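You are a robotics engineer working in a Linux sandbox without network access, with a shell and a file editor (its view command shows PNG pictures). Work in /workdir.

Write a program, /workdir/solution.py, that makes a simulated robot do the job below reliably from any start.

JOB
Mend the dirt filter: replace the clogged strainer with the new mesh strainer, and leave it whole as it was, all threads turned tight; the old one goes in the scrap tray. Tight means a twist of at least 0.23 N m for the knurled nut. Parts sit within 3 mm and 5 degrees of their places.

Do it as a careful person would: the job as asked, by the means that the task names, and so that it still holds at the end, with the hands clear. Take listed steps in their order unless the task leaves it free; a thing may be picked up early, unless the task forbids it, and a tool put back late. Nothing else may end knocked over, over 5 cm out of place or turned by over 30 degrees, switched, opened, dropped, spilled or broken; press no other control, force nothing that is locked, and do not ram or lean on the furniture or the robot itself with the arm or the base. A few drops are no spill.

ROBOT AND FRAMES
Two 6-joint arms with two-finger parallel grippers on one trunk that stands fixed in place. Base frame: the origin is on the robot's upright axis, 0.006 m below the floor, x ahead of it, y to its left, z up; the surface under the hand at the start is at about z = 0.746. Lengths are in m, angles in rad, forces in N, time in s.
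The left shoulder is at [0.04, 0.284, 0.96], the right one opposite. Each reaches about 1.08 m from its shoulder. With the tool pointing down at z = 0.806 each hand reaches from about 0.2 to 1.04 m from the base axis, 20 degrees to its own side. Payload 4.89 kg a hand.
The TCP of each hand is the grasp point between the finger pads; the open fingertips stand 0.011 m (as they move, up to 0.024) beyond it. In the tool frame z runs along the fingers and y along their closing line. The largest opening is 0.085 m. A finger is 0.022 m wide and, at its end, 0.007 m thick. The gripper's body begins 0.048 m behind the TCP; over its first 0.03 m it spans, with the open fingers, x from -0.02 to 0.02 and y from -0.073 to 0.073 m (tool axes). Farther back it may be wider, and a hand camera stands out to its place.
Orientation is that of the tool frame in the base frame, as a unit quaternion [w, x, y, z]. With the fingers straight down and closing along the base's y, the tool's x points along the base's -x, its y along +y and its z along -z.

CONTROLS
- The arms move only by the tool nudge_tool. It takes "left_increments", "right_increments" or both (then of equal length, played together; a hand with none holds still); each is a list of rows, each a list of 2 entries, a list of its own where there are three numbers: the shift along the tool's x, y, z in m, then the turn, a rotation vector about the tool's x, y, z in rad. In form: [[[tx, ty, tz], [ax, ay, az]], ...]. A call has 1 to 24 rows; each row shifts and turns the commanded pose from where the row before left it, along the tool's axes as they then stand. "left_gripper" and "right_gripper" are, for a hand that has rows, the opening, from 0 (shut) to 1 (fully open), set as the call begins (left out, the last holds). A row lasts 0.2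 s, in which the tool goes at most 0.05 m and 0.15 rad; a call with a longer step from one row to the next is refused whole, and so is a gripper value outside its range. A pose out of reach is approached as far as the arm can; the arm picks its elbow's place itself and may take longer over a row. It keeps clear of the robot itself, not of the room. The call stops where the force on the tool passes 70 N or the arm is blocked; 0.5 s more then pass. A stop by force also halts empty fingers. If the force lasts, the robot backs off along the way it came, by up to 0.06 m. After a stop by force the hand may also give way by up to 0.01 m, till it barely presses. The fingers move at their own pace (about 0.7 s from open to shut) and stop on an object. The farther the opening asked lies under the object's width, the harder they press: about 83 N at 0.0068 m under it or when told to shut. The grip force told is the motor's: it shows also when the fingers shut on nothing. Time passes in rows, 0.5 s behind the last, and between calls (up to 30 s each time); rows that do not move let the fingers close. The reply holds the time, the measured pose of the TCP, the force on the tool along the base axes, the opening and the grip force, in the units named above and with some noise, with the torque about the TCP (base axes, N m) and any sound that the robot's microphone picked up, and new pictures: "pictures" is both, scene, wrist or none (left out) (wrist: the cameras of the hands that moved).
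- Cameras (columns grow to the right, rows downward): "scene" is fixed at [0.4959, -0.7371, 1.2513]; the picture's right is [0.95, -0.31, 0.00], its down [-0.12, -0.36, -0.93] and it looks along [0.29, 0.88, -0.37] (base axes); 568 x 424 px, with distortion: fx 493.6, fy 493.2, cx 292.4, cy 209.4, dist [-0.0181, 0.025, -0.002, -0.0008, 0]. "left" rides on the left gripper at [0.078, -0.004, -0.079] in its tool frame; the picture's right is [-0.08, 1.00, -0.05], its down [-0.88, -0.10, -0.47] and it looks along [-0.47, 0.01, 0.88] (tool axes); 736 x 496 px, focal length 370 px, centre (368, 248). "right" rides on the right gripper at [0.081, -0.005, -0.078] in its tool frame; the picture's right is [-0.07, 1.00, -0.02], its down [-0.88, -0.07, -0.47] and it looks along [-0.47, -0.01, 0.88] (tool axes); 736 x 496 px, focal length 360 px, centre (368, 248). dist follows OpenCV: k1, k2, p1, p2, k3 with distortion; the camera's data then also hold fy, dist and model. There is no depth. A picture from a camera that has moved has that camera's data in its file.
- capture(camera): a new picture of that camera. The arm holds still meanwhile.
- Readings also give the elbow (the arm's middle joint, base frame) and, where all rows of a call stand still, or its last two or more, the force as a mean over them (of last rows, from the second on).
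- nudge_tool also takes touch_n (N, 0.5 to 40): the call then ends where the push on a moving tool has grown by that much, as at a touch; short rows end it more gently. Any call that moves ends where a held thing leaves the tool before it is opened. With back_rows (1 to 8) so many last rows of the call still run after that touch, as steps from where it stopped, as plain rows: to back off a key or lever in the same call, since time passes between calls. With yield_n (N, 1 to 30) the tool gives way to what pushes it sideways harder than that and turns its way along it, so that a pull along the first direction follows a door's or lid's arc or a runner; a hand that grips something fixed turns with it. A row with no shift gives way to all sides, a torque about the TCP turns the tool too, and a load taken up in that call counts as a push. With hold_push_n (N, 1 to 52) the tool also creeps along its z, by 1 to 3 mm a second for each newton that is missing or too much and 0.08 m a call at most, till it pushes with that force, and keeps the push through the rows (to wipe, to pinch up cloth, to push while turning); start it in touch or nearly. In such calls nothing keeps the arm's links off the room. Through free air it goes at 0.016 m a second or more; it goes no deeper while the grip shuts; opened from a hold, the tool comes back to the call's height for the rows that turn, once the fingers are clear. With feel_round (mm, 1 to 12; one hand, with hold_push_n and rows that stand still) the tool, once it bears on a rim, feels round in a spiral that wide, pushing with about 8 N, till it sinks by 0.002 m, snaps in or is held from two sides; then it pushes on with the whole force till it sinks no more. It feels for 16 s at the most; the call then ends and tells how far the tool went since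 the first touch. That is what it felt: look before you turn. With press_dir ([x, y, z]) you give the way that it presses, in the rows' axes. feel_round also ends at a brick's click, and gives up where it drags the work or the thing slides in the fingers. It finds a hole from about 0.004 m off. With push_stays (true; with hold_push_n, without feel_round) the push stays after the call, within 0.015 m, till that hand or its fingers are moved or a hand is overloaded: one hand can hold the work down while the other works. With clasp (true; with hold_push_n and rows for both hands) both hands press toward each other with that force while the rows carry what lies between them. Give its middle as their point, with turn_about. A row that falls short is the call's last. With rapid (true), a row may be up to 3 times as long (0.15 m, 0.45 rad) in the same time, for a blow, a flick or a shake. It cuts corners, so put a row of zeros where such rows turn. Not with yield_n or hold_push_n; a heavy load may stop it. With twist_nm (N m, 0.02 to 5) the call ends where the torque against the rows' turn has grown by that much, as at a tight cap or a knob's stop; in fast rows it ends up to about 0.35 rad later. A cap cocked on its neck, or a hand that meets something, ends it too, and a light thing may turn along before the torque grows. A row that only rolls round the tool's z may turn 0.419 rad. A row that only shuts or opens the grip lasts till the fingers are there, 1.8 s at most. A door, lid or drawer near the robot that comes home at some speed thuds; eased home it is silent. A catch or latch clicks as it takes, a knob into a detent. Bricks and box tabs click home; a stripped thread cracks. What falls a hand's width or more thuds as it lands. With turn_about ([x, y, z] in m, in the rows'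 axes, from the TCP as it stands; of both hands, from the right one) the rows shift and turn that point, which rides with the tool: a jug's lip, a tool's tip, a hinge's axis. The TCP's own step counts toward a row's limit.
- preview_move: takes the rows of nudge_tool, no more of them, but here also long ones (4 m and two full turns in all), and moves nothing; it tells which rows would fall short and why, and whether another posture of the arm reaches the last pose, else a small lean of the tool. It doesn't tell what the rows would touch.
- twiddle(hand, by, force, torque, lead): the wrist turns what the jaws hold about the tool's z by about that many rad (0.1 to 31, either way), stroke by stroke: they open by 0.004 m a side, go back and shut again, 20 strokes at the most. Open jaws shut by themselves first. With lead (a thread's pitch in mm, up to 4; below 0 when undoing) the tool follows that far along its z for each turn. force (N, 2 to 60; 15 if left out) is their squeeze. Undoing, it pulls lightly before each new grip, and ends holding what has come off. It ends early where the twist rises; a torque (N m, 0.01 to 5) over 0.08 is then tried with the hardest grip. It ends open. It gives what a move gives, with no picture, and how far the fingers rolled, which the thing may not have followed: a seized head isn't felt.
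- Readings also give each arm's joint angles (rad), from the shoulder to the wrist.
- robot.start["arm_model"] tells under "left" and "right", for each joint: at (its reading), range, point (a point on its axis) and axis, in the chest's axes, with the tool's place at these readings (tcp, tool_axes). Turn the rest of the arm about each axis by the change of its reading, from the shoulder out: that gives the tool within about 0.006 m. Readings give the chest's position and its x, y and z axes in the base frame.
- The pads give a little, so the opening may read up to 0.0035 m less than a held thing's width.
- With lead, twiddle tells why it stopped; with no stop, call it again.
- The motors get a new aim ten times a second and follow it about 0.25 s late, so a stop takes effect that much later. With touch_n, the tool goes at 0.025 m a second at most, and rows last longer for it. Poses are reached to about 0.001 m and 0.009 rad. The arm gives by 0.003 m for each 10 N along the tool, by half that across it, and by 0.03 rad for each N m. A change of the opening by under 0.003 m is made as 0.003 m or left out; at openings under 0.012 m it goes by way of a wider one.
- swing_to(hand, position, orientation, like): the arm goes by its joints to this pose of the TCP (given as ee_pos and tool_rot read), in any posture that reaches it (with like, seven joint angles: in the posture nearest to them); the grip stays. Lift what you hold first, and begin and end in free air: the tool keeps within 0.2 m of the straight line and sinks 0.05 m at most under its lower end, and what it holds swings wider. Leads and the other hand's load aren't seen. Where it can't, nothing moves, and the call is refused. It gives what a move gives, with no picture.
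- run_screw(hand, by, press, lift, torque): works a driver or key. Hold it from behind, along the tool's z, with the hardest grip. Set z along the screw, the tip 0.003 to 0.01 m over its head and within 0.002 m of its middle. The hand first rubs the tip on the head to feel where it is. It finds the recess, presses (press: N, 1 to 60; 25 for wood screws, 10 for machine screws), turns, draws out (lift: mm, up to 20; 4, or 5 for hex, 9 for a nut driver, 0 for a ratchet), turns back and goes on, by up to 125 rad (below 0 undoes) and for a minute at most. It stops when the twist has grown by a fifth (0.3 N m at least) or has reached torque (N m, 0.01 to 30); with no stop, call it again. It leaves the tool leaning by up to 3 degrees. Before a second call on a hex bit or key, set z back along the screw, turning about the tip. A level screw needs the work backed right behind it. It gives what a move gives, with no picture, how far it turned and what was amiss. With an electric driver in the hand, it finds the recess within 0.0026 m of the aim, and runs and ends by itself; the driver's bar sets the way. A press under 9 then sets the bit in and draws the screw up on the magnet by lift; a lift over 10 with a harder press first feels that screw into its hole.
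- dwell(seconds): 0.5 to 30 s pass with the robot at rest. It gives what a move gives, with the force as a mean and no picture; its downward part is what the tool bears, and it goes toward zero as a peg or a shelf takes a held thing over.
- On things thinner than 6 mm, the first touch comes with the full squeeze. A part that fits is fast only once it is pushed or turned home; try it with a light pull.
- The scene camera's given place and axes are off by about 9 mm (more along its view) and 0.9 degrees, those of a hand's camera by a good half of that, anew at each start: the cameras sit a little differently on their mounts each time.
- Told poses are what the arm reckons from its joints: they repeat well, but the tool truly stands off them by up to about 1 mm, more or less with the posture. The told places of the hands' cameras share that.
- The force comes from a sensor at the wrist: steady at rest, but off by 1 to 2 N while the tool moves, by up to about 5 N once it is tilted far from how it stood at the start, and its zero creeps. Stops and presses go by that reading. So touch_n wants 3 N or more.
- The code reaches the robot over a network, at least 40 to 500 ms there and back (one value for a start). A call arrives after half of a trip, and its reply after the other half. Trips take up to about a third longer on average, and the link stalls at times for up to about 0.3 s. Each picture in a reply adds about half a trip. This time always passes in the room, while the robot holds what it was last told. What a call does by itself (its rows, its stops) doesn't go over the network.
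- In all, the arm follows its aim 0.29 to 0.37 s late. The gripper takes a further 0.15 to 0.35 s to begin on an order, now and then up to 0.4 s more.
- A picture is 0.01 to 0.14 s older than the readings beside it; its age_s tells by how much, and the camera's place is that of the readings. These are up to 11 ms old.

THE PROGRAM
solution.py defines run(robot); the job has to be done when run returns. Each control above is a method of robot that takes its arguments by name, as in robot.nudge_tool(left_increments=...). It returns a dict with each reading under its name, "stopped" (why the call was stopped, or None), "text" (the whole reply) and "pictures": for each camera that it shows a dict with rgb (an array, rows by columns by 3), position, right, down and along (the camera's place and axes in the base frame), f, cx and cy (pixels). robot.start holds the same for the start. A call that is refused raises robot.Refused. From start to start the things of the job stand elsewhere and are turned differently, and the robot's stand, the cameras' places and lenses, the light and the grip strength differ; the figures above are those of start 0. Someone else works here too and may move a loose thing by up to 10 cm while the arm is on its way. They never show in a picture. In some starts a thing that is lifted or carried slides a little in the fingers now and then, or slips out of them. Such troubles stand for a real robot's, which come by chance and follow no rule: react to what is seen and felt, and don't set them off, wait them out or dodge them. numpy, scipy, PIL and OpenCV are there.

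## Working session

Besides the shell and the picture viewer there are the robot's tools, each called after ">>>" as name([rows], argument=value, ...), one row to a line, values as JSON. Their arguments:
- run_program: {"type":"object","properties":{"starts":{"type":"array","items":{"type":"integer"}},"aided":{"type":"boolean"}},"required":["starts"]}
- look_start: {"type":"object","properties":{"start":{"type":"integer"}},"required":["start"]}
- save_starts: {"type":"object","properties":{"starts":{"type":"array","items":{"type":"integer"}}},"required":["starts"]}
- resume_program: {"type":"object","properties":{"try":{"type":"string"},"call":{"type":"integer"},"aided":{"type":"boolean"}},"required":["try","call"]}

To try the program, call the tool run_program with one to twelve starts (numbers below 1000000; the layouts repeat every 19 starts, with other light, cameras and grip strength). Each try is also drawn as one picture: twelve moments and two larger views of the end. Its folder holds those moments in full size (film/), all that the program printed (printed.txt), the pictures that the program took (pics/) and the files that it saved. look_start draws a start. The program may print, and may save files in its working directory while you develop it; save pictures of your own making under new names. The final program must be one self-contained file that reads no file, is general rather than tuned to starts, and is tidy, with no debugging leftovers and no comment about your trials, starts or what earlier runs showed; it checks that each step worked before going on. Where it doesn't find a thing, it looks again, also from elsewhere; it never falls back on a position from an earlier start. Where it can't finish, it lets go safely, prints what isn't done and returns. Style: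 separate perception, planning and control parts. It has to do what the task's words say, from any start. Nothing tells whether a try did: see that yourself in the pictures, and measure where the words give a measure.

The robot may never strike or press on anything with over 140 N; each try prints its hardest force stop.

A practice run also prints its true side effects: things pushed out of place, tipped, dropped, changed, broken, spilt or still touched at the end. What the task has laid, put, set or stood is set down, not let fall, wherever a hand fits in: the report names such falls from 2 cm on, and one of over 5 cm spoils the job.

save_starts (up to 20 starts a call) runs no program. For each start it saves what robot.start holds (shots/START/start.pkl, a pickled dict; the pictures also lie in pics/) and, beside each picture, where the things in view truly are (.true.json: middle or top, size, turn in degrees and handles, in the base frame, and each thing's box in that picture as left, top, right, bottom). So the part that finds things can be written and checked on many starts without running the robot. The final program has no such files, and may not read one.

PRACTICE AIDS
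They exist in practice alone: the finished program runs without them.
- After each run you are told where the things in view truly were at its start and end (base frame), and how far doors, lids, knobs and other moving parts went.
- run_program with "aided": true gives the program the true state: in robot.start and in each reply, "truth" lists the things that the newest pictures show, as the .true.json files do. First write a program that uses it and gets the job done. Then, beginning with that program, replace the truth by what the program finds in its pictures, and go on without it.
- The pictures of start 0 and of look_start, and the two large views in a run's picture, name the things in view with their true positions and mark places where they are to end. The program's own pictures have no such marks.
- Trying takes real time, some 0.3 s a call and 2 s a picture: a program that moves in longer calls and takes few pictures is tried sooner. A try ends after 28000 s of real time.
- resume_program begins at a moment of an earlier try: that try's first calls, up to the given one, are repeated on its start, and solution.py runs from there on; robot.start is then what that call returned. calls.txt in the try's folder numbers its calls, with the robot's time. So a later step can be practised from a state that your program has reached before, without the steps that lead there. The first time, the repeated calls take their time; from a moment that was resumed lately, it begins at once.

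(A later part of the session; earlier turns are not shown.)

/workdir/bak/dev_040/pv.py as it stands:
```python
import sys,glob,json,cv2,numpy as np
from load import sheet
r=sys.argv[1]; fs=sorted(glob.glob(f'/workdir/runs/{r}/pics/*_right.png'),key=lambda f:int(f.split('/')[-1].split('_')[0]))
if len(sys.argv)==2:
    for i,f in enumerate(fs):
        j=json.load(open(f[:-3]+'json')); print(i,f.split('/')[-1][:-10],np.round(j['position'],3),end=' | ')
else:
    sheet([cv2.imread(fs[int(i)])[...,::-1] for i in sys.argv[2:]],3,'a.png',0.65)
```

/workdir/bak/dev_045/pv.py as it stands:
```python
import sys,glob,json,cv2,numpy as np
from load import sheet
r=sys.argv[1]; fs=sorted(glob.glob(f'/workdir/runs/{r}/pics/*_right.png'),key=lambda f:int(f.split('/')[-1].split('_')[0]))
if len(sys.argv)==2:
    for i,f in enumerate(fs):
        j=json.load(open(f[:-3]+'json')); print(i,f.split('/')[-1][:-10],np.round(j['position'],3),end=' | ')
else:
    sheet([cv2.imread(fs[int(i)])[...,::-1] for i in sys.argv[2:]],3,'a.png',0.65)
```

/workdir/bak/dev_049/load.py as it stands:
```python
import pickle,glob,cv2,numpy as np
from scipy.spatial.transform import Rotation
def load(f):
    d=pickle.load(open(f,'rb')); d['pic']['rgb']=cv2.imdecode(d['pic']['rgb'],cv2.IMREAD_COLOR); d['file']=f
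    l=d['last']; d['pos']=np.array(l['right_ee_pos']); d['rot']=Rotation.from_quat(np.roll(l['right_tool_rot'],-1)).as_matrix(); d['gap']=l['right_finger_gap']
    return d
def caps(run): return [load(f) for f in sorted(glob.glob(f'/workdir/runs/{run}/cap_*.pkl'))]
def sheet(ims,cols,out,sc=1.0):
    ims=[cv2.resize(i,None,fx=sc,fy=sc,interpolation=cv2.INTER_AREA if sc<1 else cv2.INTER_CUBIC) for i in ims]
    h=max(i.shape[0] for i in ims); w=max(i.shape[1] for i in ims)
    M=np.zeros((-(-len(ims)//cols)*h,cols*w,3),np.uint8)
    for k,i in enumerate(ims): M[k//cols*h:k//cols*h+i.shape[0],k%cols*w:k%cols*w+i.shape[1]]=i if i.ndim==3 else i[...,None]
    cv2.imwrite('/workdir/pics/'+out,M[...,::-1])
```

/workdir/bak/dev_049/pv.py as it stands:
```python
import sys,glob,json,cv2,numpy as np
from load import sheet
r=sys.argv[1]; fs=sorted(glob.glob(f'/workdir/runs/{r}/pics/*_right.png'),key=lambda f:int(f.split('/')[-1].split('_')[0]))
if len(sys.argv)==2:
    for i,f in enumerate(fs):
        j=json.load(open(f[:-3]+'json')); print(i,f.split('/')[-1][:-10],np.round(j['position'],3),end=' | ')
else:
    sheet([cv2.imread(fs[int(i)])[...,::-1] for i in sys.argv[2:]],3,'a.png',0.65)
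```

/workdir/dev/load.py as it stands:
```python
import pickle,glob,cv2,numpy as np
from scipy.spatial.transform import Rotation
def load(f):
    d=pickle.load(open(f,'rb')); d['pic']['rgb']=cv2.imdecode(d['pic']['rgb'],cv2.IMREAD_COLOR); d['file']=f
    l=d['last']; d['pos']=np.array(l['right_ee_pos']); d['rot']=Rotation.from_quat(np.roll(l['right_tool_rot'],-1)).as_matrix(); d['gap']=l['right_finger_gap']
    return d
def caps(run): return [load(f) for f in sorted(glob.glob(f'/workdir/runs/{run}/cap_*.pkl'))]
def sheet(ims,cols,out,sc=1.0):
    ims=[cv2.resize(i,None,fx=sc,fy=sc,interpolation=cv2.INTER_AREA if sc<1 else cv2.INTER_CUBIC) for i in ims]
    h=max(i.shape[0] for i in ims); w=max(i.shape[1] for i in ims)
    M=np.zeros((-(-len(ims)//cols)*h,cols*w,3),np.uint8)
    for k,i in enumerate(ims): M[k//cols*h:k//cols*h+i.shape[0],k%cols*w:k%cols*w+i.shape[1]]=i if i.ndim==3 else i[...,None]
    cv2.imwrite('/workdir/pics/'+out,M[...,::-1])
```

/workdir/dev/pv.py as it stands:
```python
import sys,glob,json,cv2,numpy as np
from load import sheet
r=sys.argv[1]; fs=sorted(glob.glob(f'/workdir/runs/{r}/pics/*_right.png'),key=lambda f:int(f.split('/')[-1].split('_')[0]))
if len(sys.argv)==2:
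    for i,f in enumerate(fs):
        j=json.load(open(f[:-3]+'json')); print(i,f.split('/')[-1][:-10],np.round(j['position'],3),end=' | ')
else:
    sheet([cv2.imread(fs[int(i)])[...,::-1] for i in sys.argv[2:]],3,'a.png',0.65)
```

View /workdir/pics/v1.png

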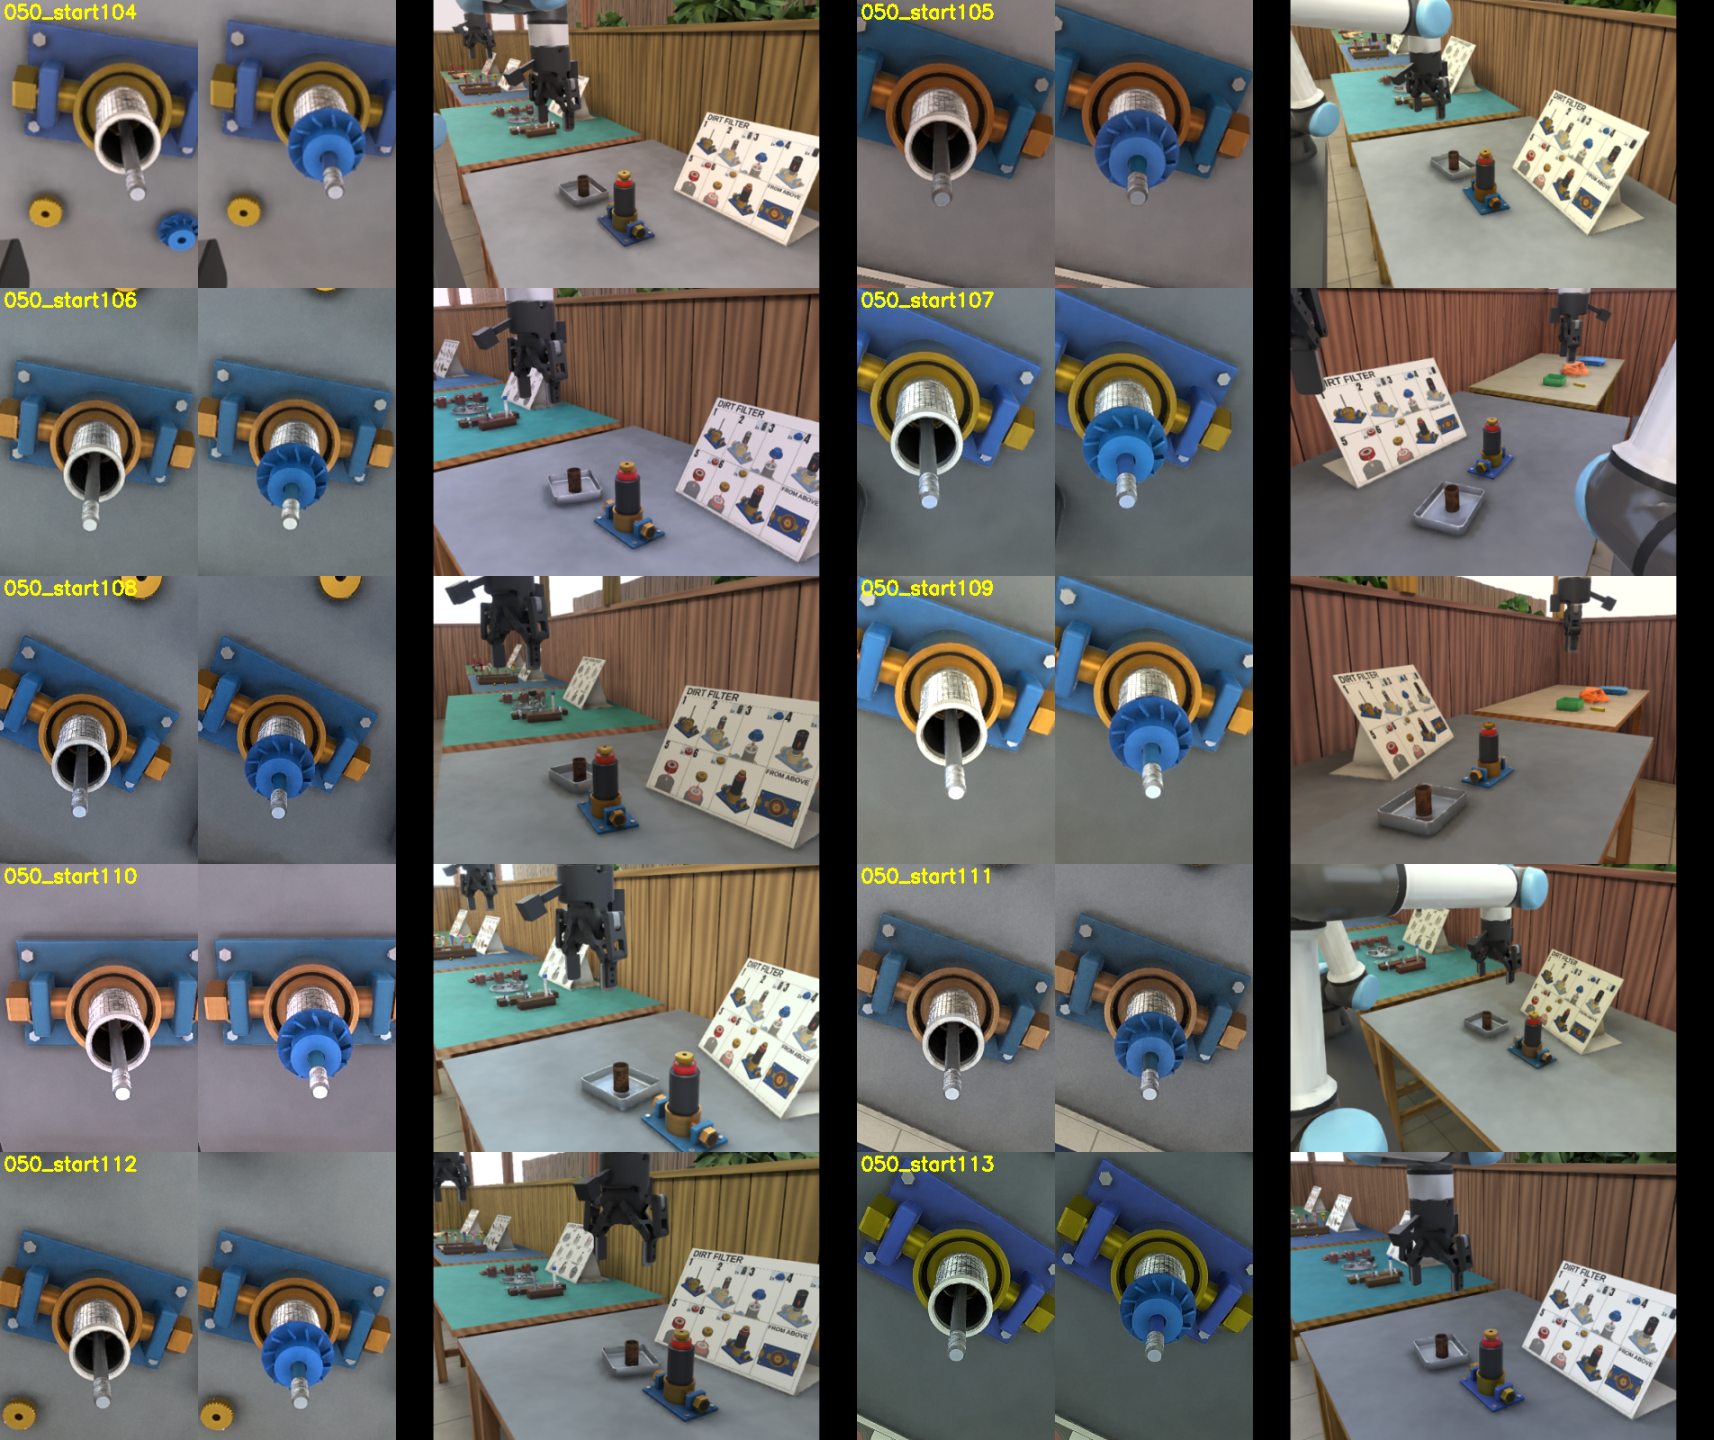

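View /workdir/pics/v2.png

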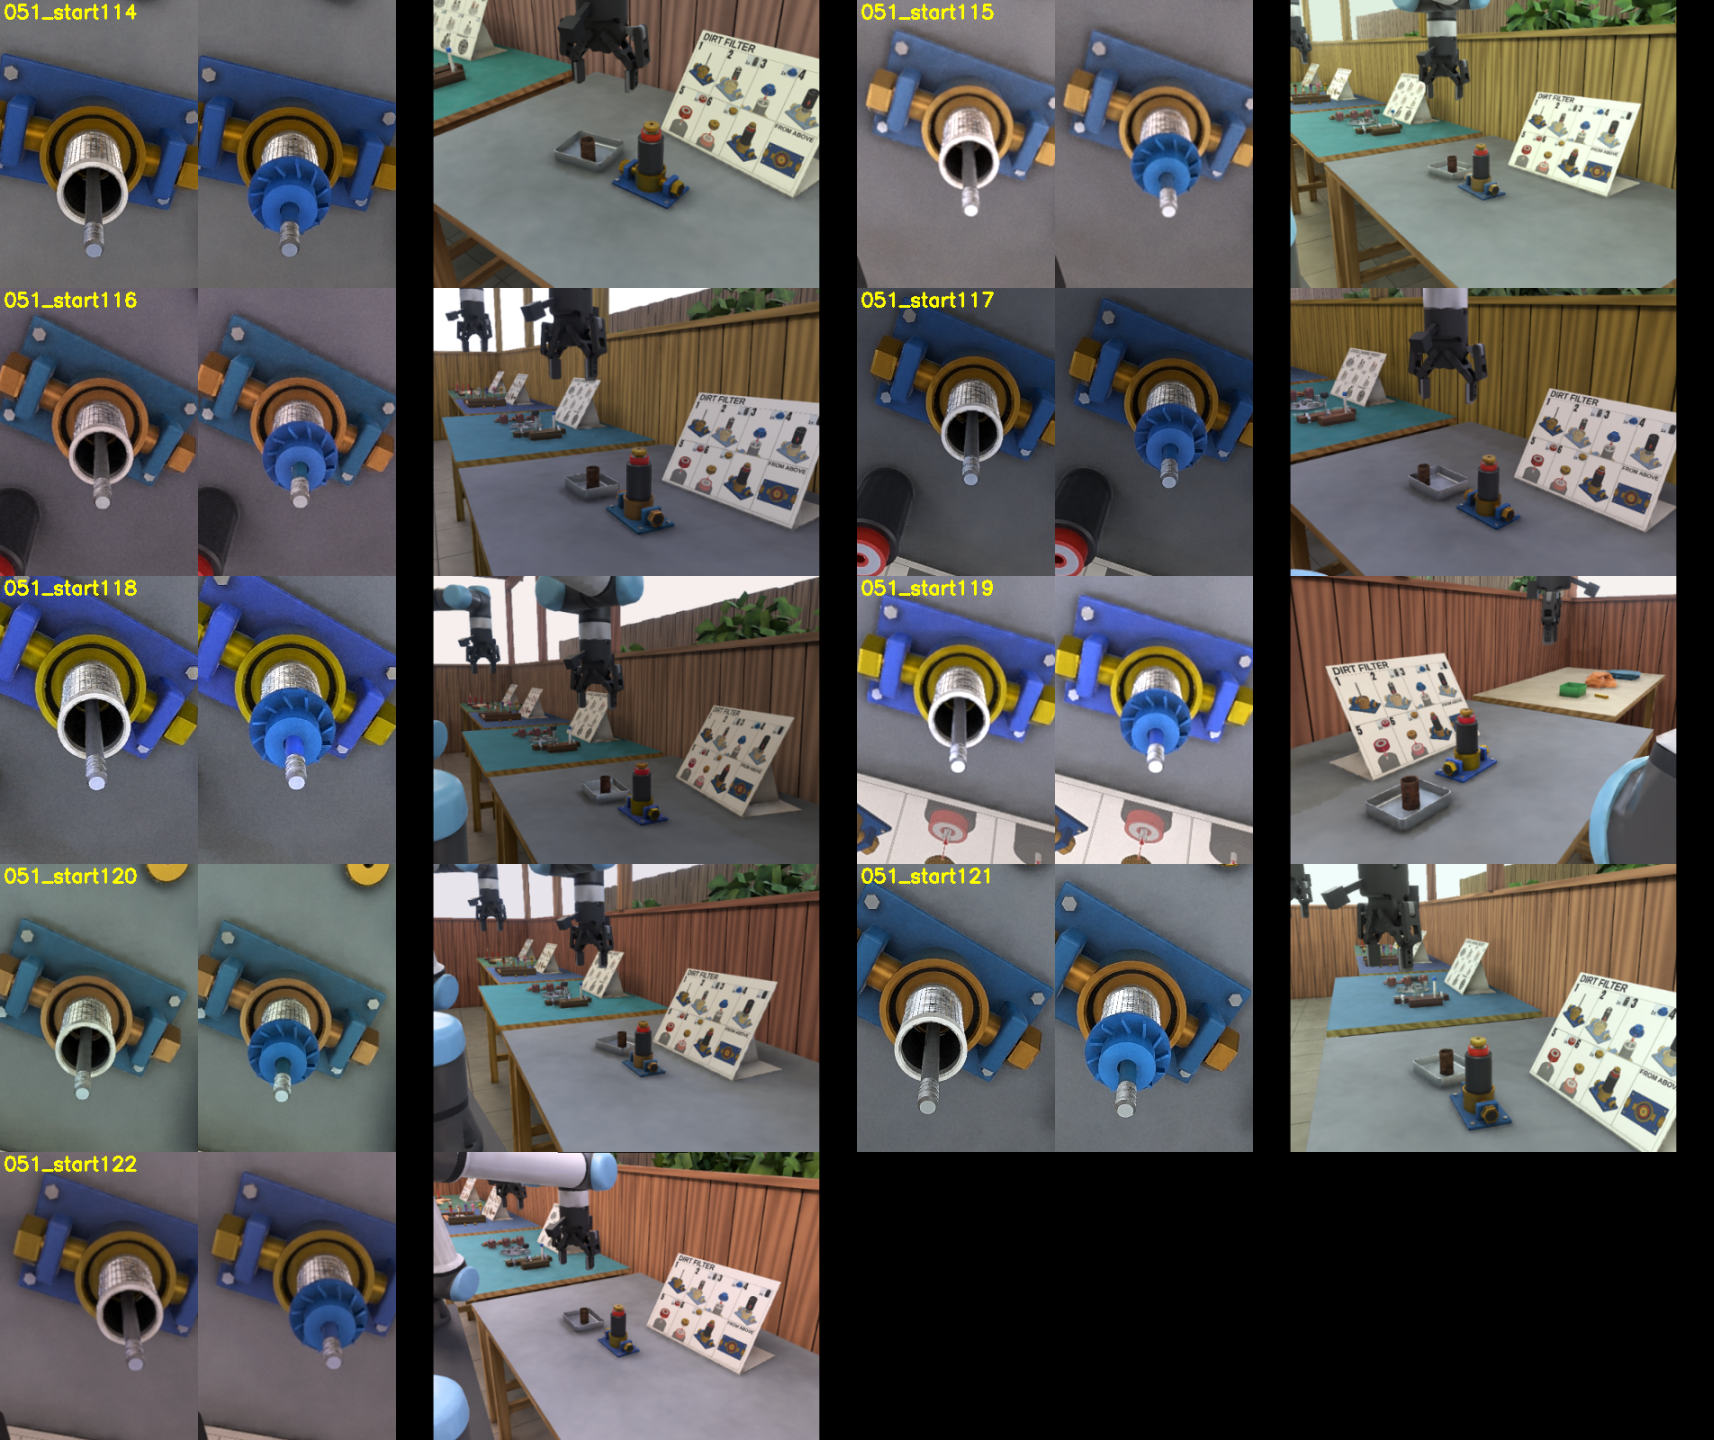

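```bash
cd /workdir/dev; for r in 050_start113 051_start116; do echo == $r; python3 pv.py $r | tr '|' '\n' | sed -n '18,$p' | tr '\n' '|' | tr -s ' '; echo; done
```

```text
== 050_start113
 17 077 [ 0.643 -0.118 1.144] | 18 082 [0.881 0.008 1.03 ] | 19 087 [ 0.768 -0.083 1.03 ] | 20 156 [ 0.919 -0.062 1.007] | 21 163 [ 0.775 -0.086 0.936] | 22 179 [ 0.642 -0.117 1.143] | 23 184 [0.881 0.007 1.029] | 24 188 [ 0.768 -0.082 1.029] | 25 197 [ 0.767 -0.083 0.946] | 26 202 [ 0.618 -0.152 0.911] | 27 213 [ 0.642 -0.117 1.143] | 28 218 [0.882 0.008 1.03 ] | 29 222 [ 0.768 -0.082 1.028] | 30 232 [ 0.767 -0.082 0.963] | 31 241 [ 0.767 -0.082 1.027] | 32 245 [ 0.727 -0.242 0.871] | 33 256 [ 0.642 -0.116 1.144] | 34 260 [0.882 0.007 1.03 ] | 35 265 [ 0.769 -0.082 1.03 ] | 36 273 [ 0.736 -0.092 0.899] | 37 281 [0.881 0.008 1.03 ] | 38 285 [ 0.768 -0.082 1.03 ] | 39 288 [ 0.643 -0.118 1.144] | 40 292 [0.881 0.008 1.029] | 41 297 [ 0.769 -0.082 1.029] | 42 303 [ 0.736 -0.092 0.898] | 43 308 [0.756 0.139 0.867] | 44 319 [0.87 0.054 0.965] | 45 323 [0.811 0.212 0.964] | 46 327 [0.719 0.106 0.944] | 47 330 [0.612 0.175 1.124] | 48 333 [0.616 0.095 1.141] | 49 336 [ 0.739 -0.014 1.127] | 50 339 [ 0.643 -0.117 1.143] | 51 342 [ 0.826 -0.209 0.956] | 52 345 [ 0.826 -0.209 0.942] | 53 349 [ 0.826 -0.209 0.896] | 54 357 [ 0.826 -0.209 0.896] | 55 361 [ 0.769 -0.082 1.068] | 56 365 [ 0.768 -0.082 1.065] | 57 378 [0.881 0.007 1.028] | 58 382 [ 0.768 -0.082 1.029] | 59 391 [ 0.643 -0.117 1.144] | 60 394 [ 0.727 -0.242 0.959] | 61 397 [ 0.727 -0.242 0.905] | 62 400 [ 0.728 -0.242 0.86 ] | 63 407 [ 0.728 -0.242 0.86 ] | 64 411 [ 0.768 -0.082 1.034] | 65 415 [ 0.768 -0.082 1.03 ] | 66 425 [0.88 0.007 1.028] | 67 429 [ 0.768 -0.083 1.029] | 68 438 [ 0.642 -0.118 1.144] | 69 441 [ 0.618 -0.152 0.954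] | 70 444 [ 0.618 -0.152 0.946] | 71 447 [ 0.618 -0.151 0.901] | 72 455 [ 0.619 -0.151 0.901] | 73 459 [ 0.769 -0.082 1.074] | 74 462 [ 0.769 -0.082 1.07 ] | 75 474 [0.882 0.008 1.028] | 76 478 [ 0.769 -0.082 1.029] | 77 487 [ 0.644 -0.118 1.144] | 78 490 [ 0.65 -0.052 0.958] | 79 493 [ 0.651 -0.051 0.896] | 80 496 [ 0.65 -0.052 0.852] | 81 501 [ 0.65 -0.052 0.851] | 82 506 [ 0.92 -0.063 1.024] | 83 509 [ 0.92 -0.063 1.02 ] | 84 574 [0.88 0.008 1.028] | 85 578 [ 0.768 -0.082 1.029] | 86 586 [ 0.642 -0.117 1.143] | 87 590 [0.87 0.054 0.957] | 88 594 [0.81 0.212 0.964] | 89 597 [0.718 0.106 0.944] | 
== 051_start116
 17 079 [ 0.437 -0.158 1.148] | 18 084 [ 0.669 -0.023 1.035] | 19 089 [ 0.561 -0.117 1.035] | 20 148 [ 0.71 -0.092 1.013] | 21 155 [ 0.563 -0.146 0.941] | 22 158 [ 0.437 -0.158 0.912] | 23 161 [ 0.42 -0.163 0.872] | 24 178 [ 0.437 -0.158 1.147] | 25 182 [ 0.67 -0.023 1.036] | 26 187 [ 0.56 -0.117 1.035] | 27 194 [ 0.56 -0.118 0.951] | 28 200 [ 0.695 -0.163 0.916] | 29 211 [ 0.437 -0.158 1.147] | 30 215 [ 0.669 -0.023 1.036] | 31 220 [ 0.56 -0.117 1.036] | 32 229 [ 0.56 -0.118 0.967] | 33 239 [ 0.56 -0.118 1.033] | 34 243 [ 0.431 -0.064 0.874] | 35 254 [ 0.437 -0.158 1.148] | 36 258 [ 0.669 -0.024 1.036] | 37 262 [ 0.561 -0.118 1.036] | 38 272 [ 0.56 -0.119 0.948] | 39 277 [0.56 0.11 0.917] | 40 288 [0.709 0.07 0.961] | 41 292 [0.652 0.237 0.957] | 42 296 [0.535 0.103 0.957] | 43 299 [0.461 0.215 1.147] | 44 302 [0.396 0.058 1.147] | 45 305 [ 0.595 -0.005 1.147] | 46 308 [ 0.436 -0.158 1.148] | 47 311 [ 0.442 -0.262 0.961] | 48 315 [ 0.442 -0.262 0.947] | 49 318 [ 0.442 -0.262 0.902] | 50 324 [ 0.443 -0.262 0.902] | 51 333 [ 0.669 -0.024 1.036] | 52 337 [ 0.56 -0.119 1.036] | 53 340 [ 0.415 -0.072 1.147] | 54 343 [ 0.35 -0.229 1.147] | 55 346 [ 0.549 -0.291 1.147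] | 56 351 [ 0.68 -0.319 0.956] | 57 355 [ 0.621 -0.152 0.957] | 58 358 [ 0.506 -0.287 0.956] | 59 362 [ 0.436 -0.158 1.146] | 60 365 [ 0.632 -0.315 0.987] | 61 368 [ 0.632 -0.315 0.925] | 62 371 [ 0.633 -0.315 0.88 ] | 63 379 [ 0.633 -0.316 0.88 ] | 64 384 [ 0.566 -0.19 0.863] | 65 395 [ 0.698 -0.351 0.96 ] | 66 399 [ 0.64 -0.185 0.957] | 67 403 [ 0.525 -0.319 0.956] | 68 407 [ 0.548 -0.312 0.959] | 69 410 [ 0.548 -0.312 0.946] | 70 413 [ 0.548 -0.312 0.901] | 71 419 [ 0.548 -0.313 0.901] | 72 423 [ 0.559 -0.118 1.075] | 73 428 [ 0.56 -0.118 1.071] | 74 443 [ 0.669 -0.024 1.036] | 75 447 [ 0.56 -0.118 1.036] | 76 456 [ 0.437 -0.158 1.148] | 77 459 [ 0.431 -0.063 0.962] | 78 462 [ 0.431 -0.063 0.909] | 79 465 [ 0.431 -0.063 0.864] | 80 469 [0.334 0.043 1.148] | 81 472 [ 0.269 -0.115 1.148] | 82 475 [ 0.468 -0.176 1.148] | 83 479 [ 0.642 -0.045 0.958] | 84 483 [0.584 0.121 0.958] | 85 486 [ 0.468 -0.012 0.958] | 86 489 [ 0.436 -0.157 1.148] | 87 492 [ 0.491 -0.006 0.963] | 88 495 [ 0.492 -0.006 0.909] | 89 498 [ 0.491 -0.006 0.864] | 90 504 [ 0.491 -0.006 0.864] | 91 508 [ 0.56 -0.119 1.04 ] | 92 512 [ 0.56 -0.118 1.036] | 93 525 [ 0.669 -0.024 1.036] | 94 530 [ 0.56 -0.118 1.036] | 95 538 [ 0.437 -0.158 1.148] | 96 541 [ 0.696 -0.164 0.958] | 97 544 [ 0.696 -0.164 0.95 ] | 98 547 [ 0.696 -0.164 0.905] | 99 553 [ 0.695 -0.163 0.905] | 100 557 [ 0.561 -0.118 1.08 ] | 101 564 [ 0.56 -0.118 1.076] | 102 578 [ 0.668 -0.024 1.036] | 103 582 [ 0.56 -0.118 1.036] | 104 591 [ 0.436 -0.158 1.148] | 105 594 [ 0.42 -0.162 0.96 ] | 106 597 [ 0.419 -0.162 0.9 ] | 107 600 [ 0.42 -0.162 0.855] | 108 607 [ 0.42 -0.163 0.855] | 109 612 [ 0.709 -0.092 1.03 ] | 110 618 [ 0.71 -0.092 1.026] | 111 678 [ 0.668 -0.025 1.036] | 112 682 [ 0.56 -0.118 1.035] | 113 690 [ 0.436 -0.158 1.147] | 114 695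 [0.711 0.069 0.958] | 115 699 [0.653 0.236 0.959] | 116 702 [0.537 0.102 0.959] | 
```

```bash
cd /workdir && cmp solution.py bak/final_050.py && echo same && python3 -m py_compile solution.py && echo compiles && wc -l solution.py && grep -nE "open\(|truth|imwrite|\.save\(|pickle" solution.py | head
```

```text
same
compiles
2089 solution.py
```

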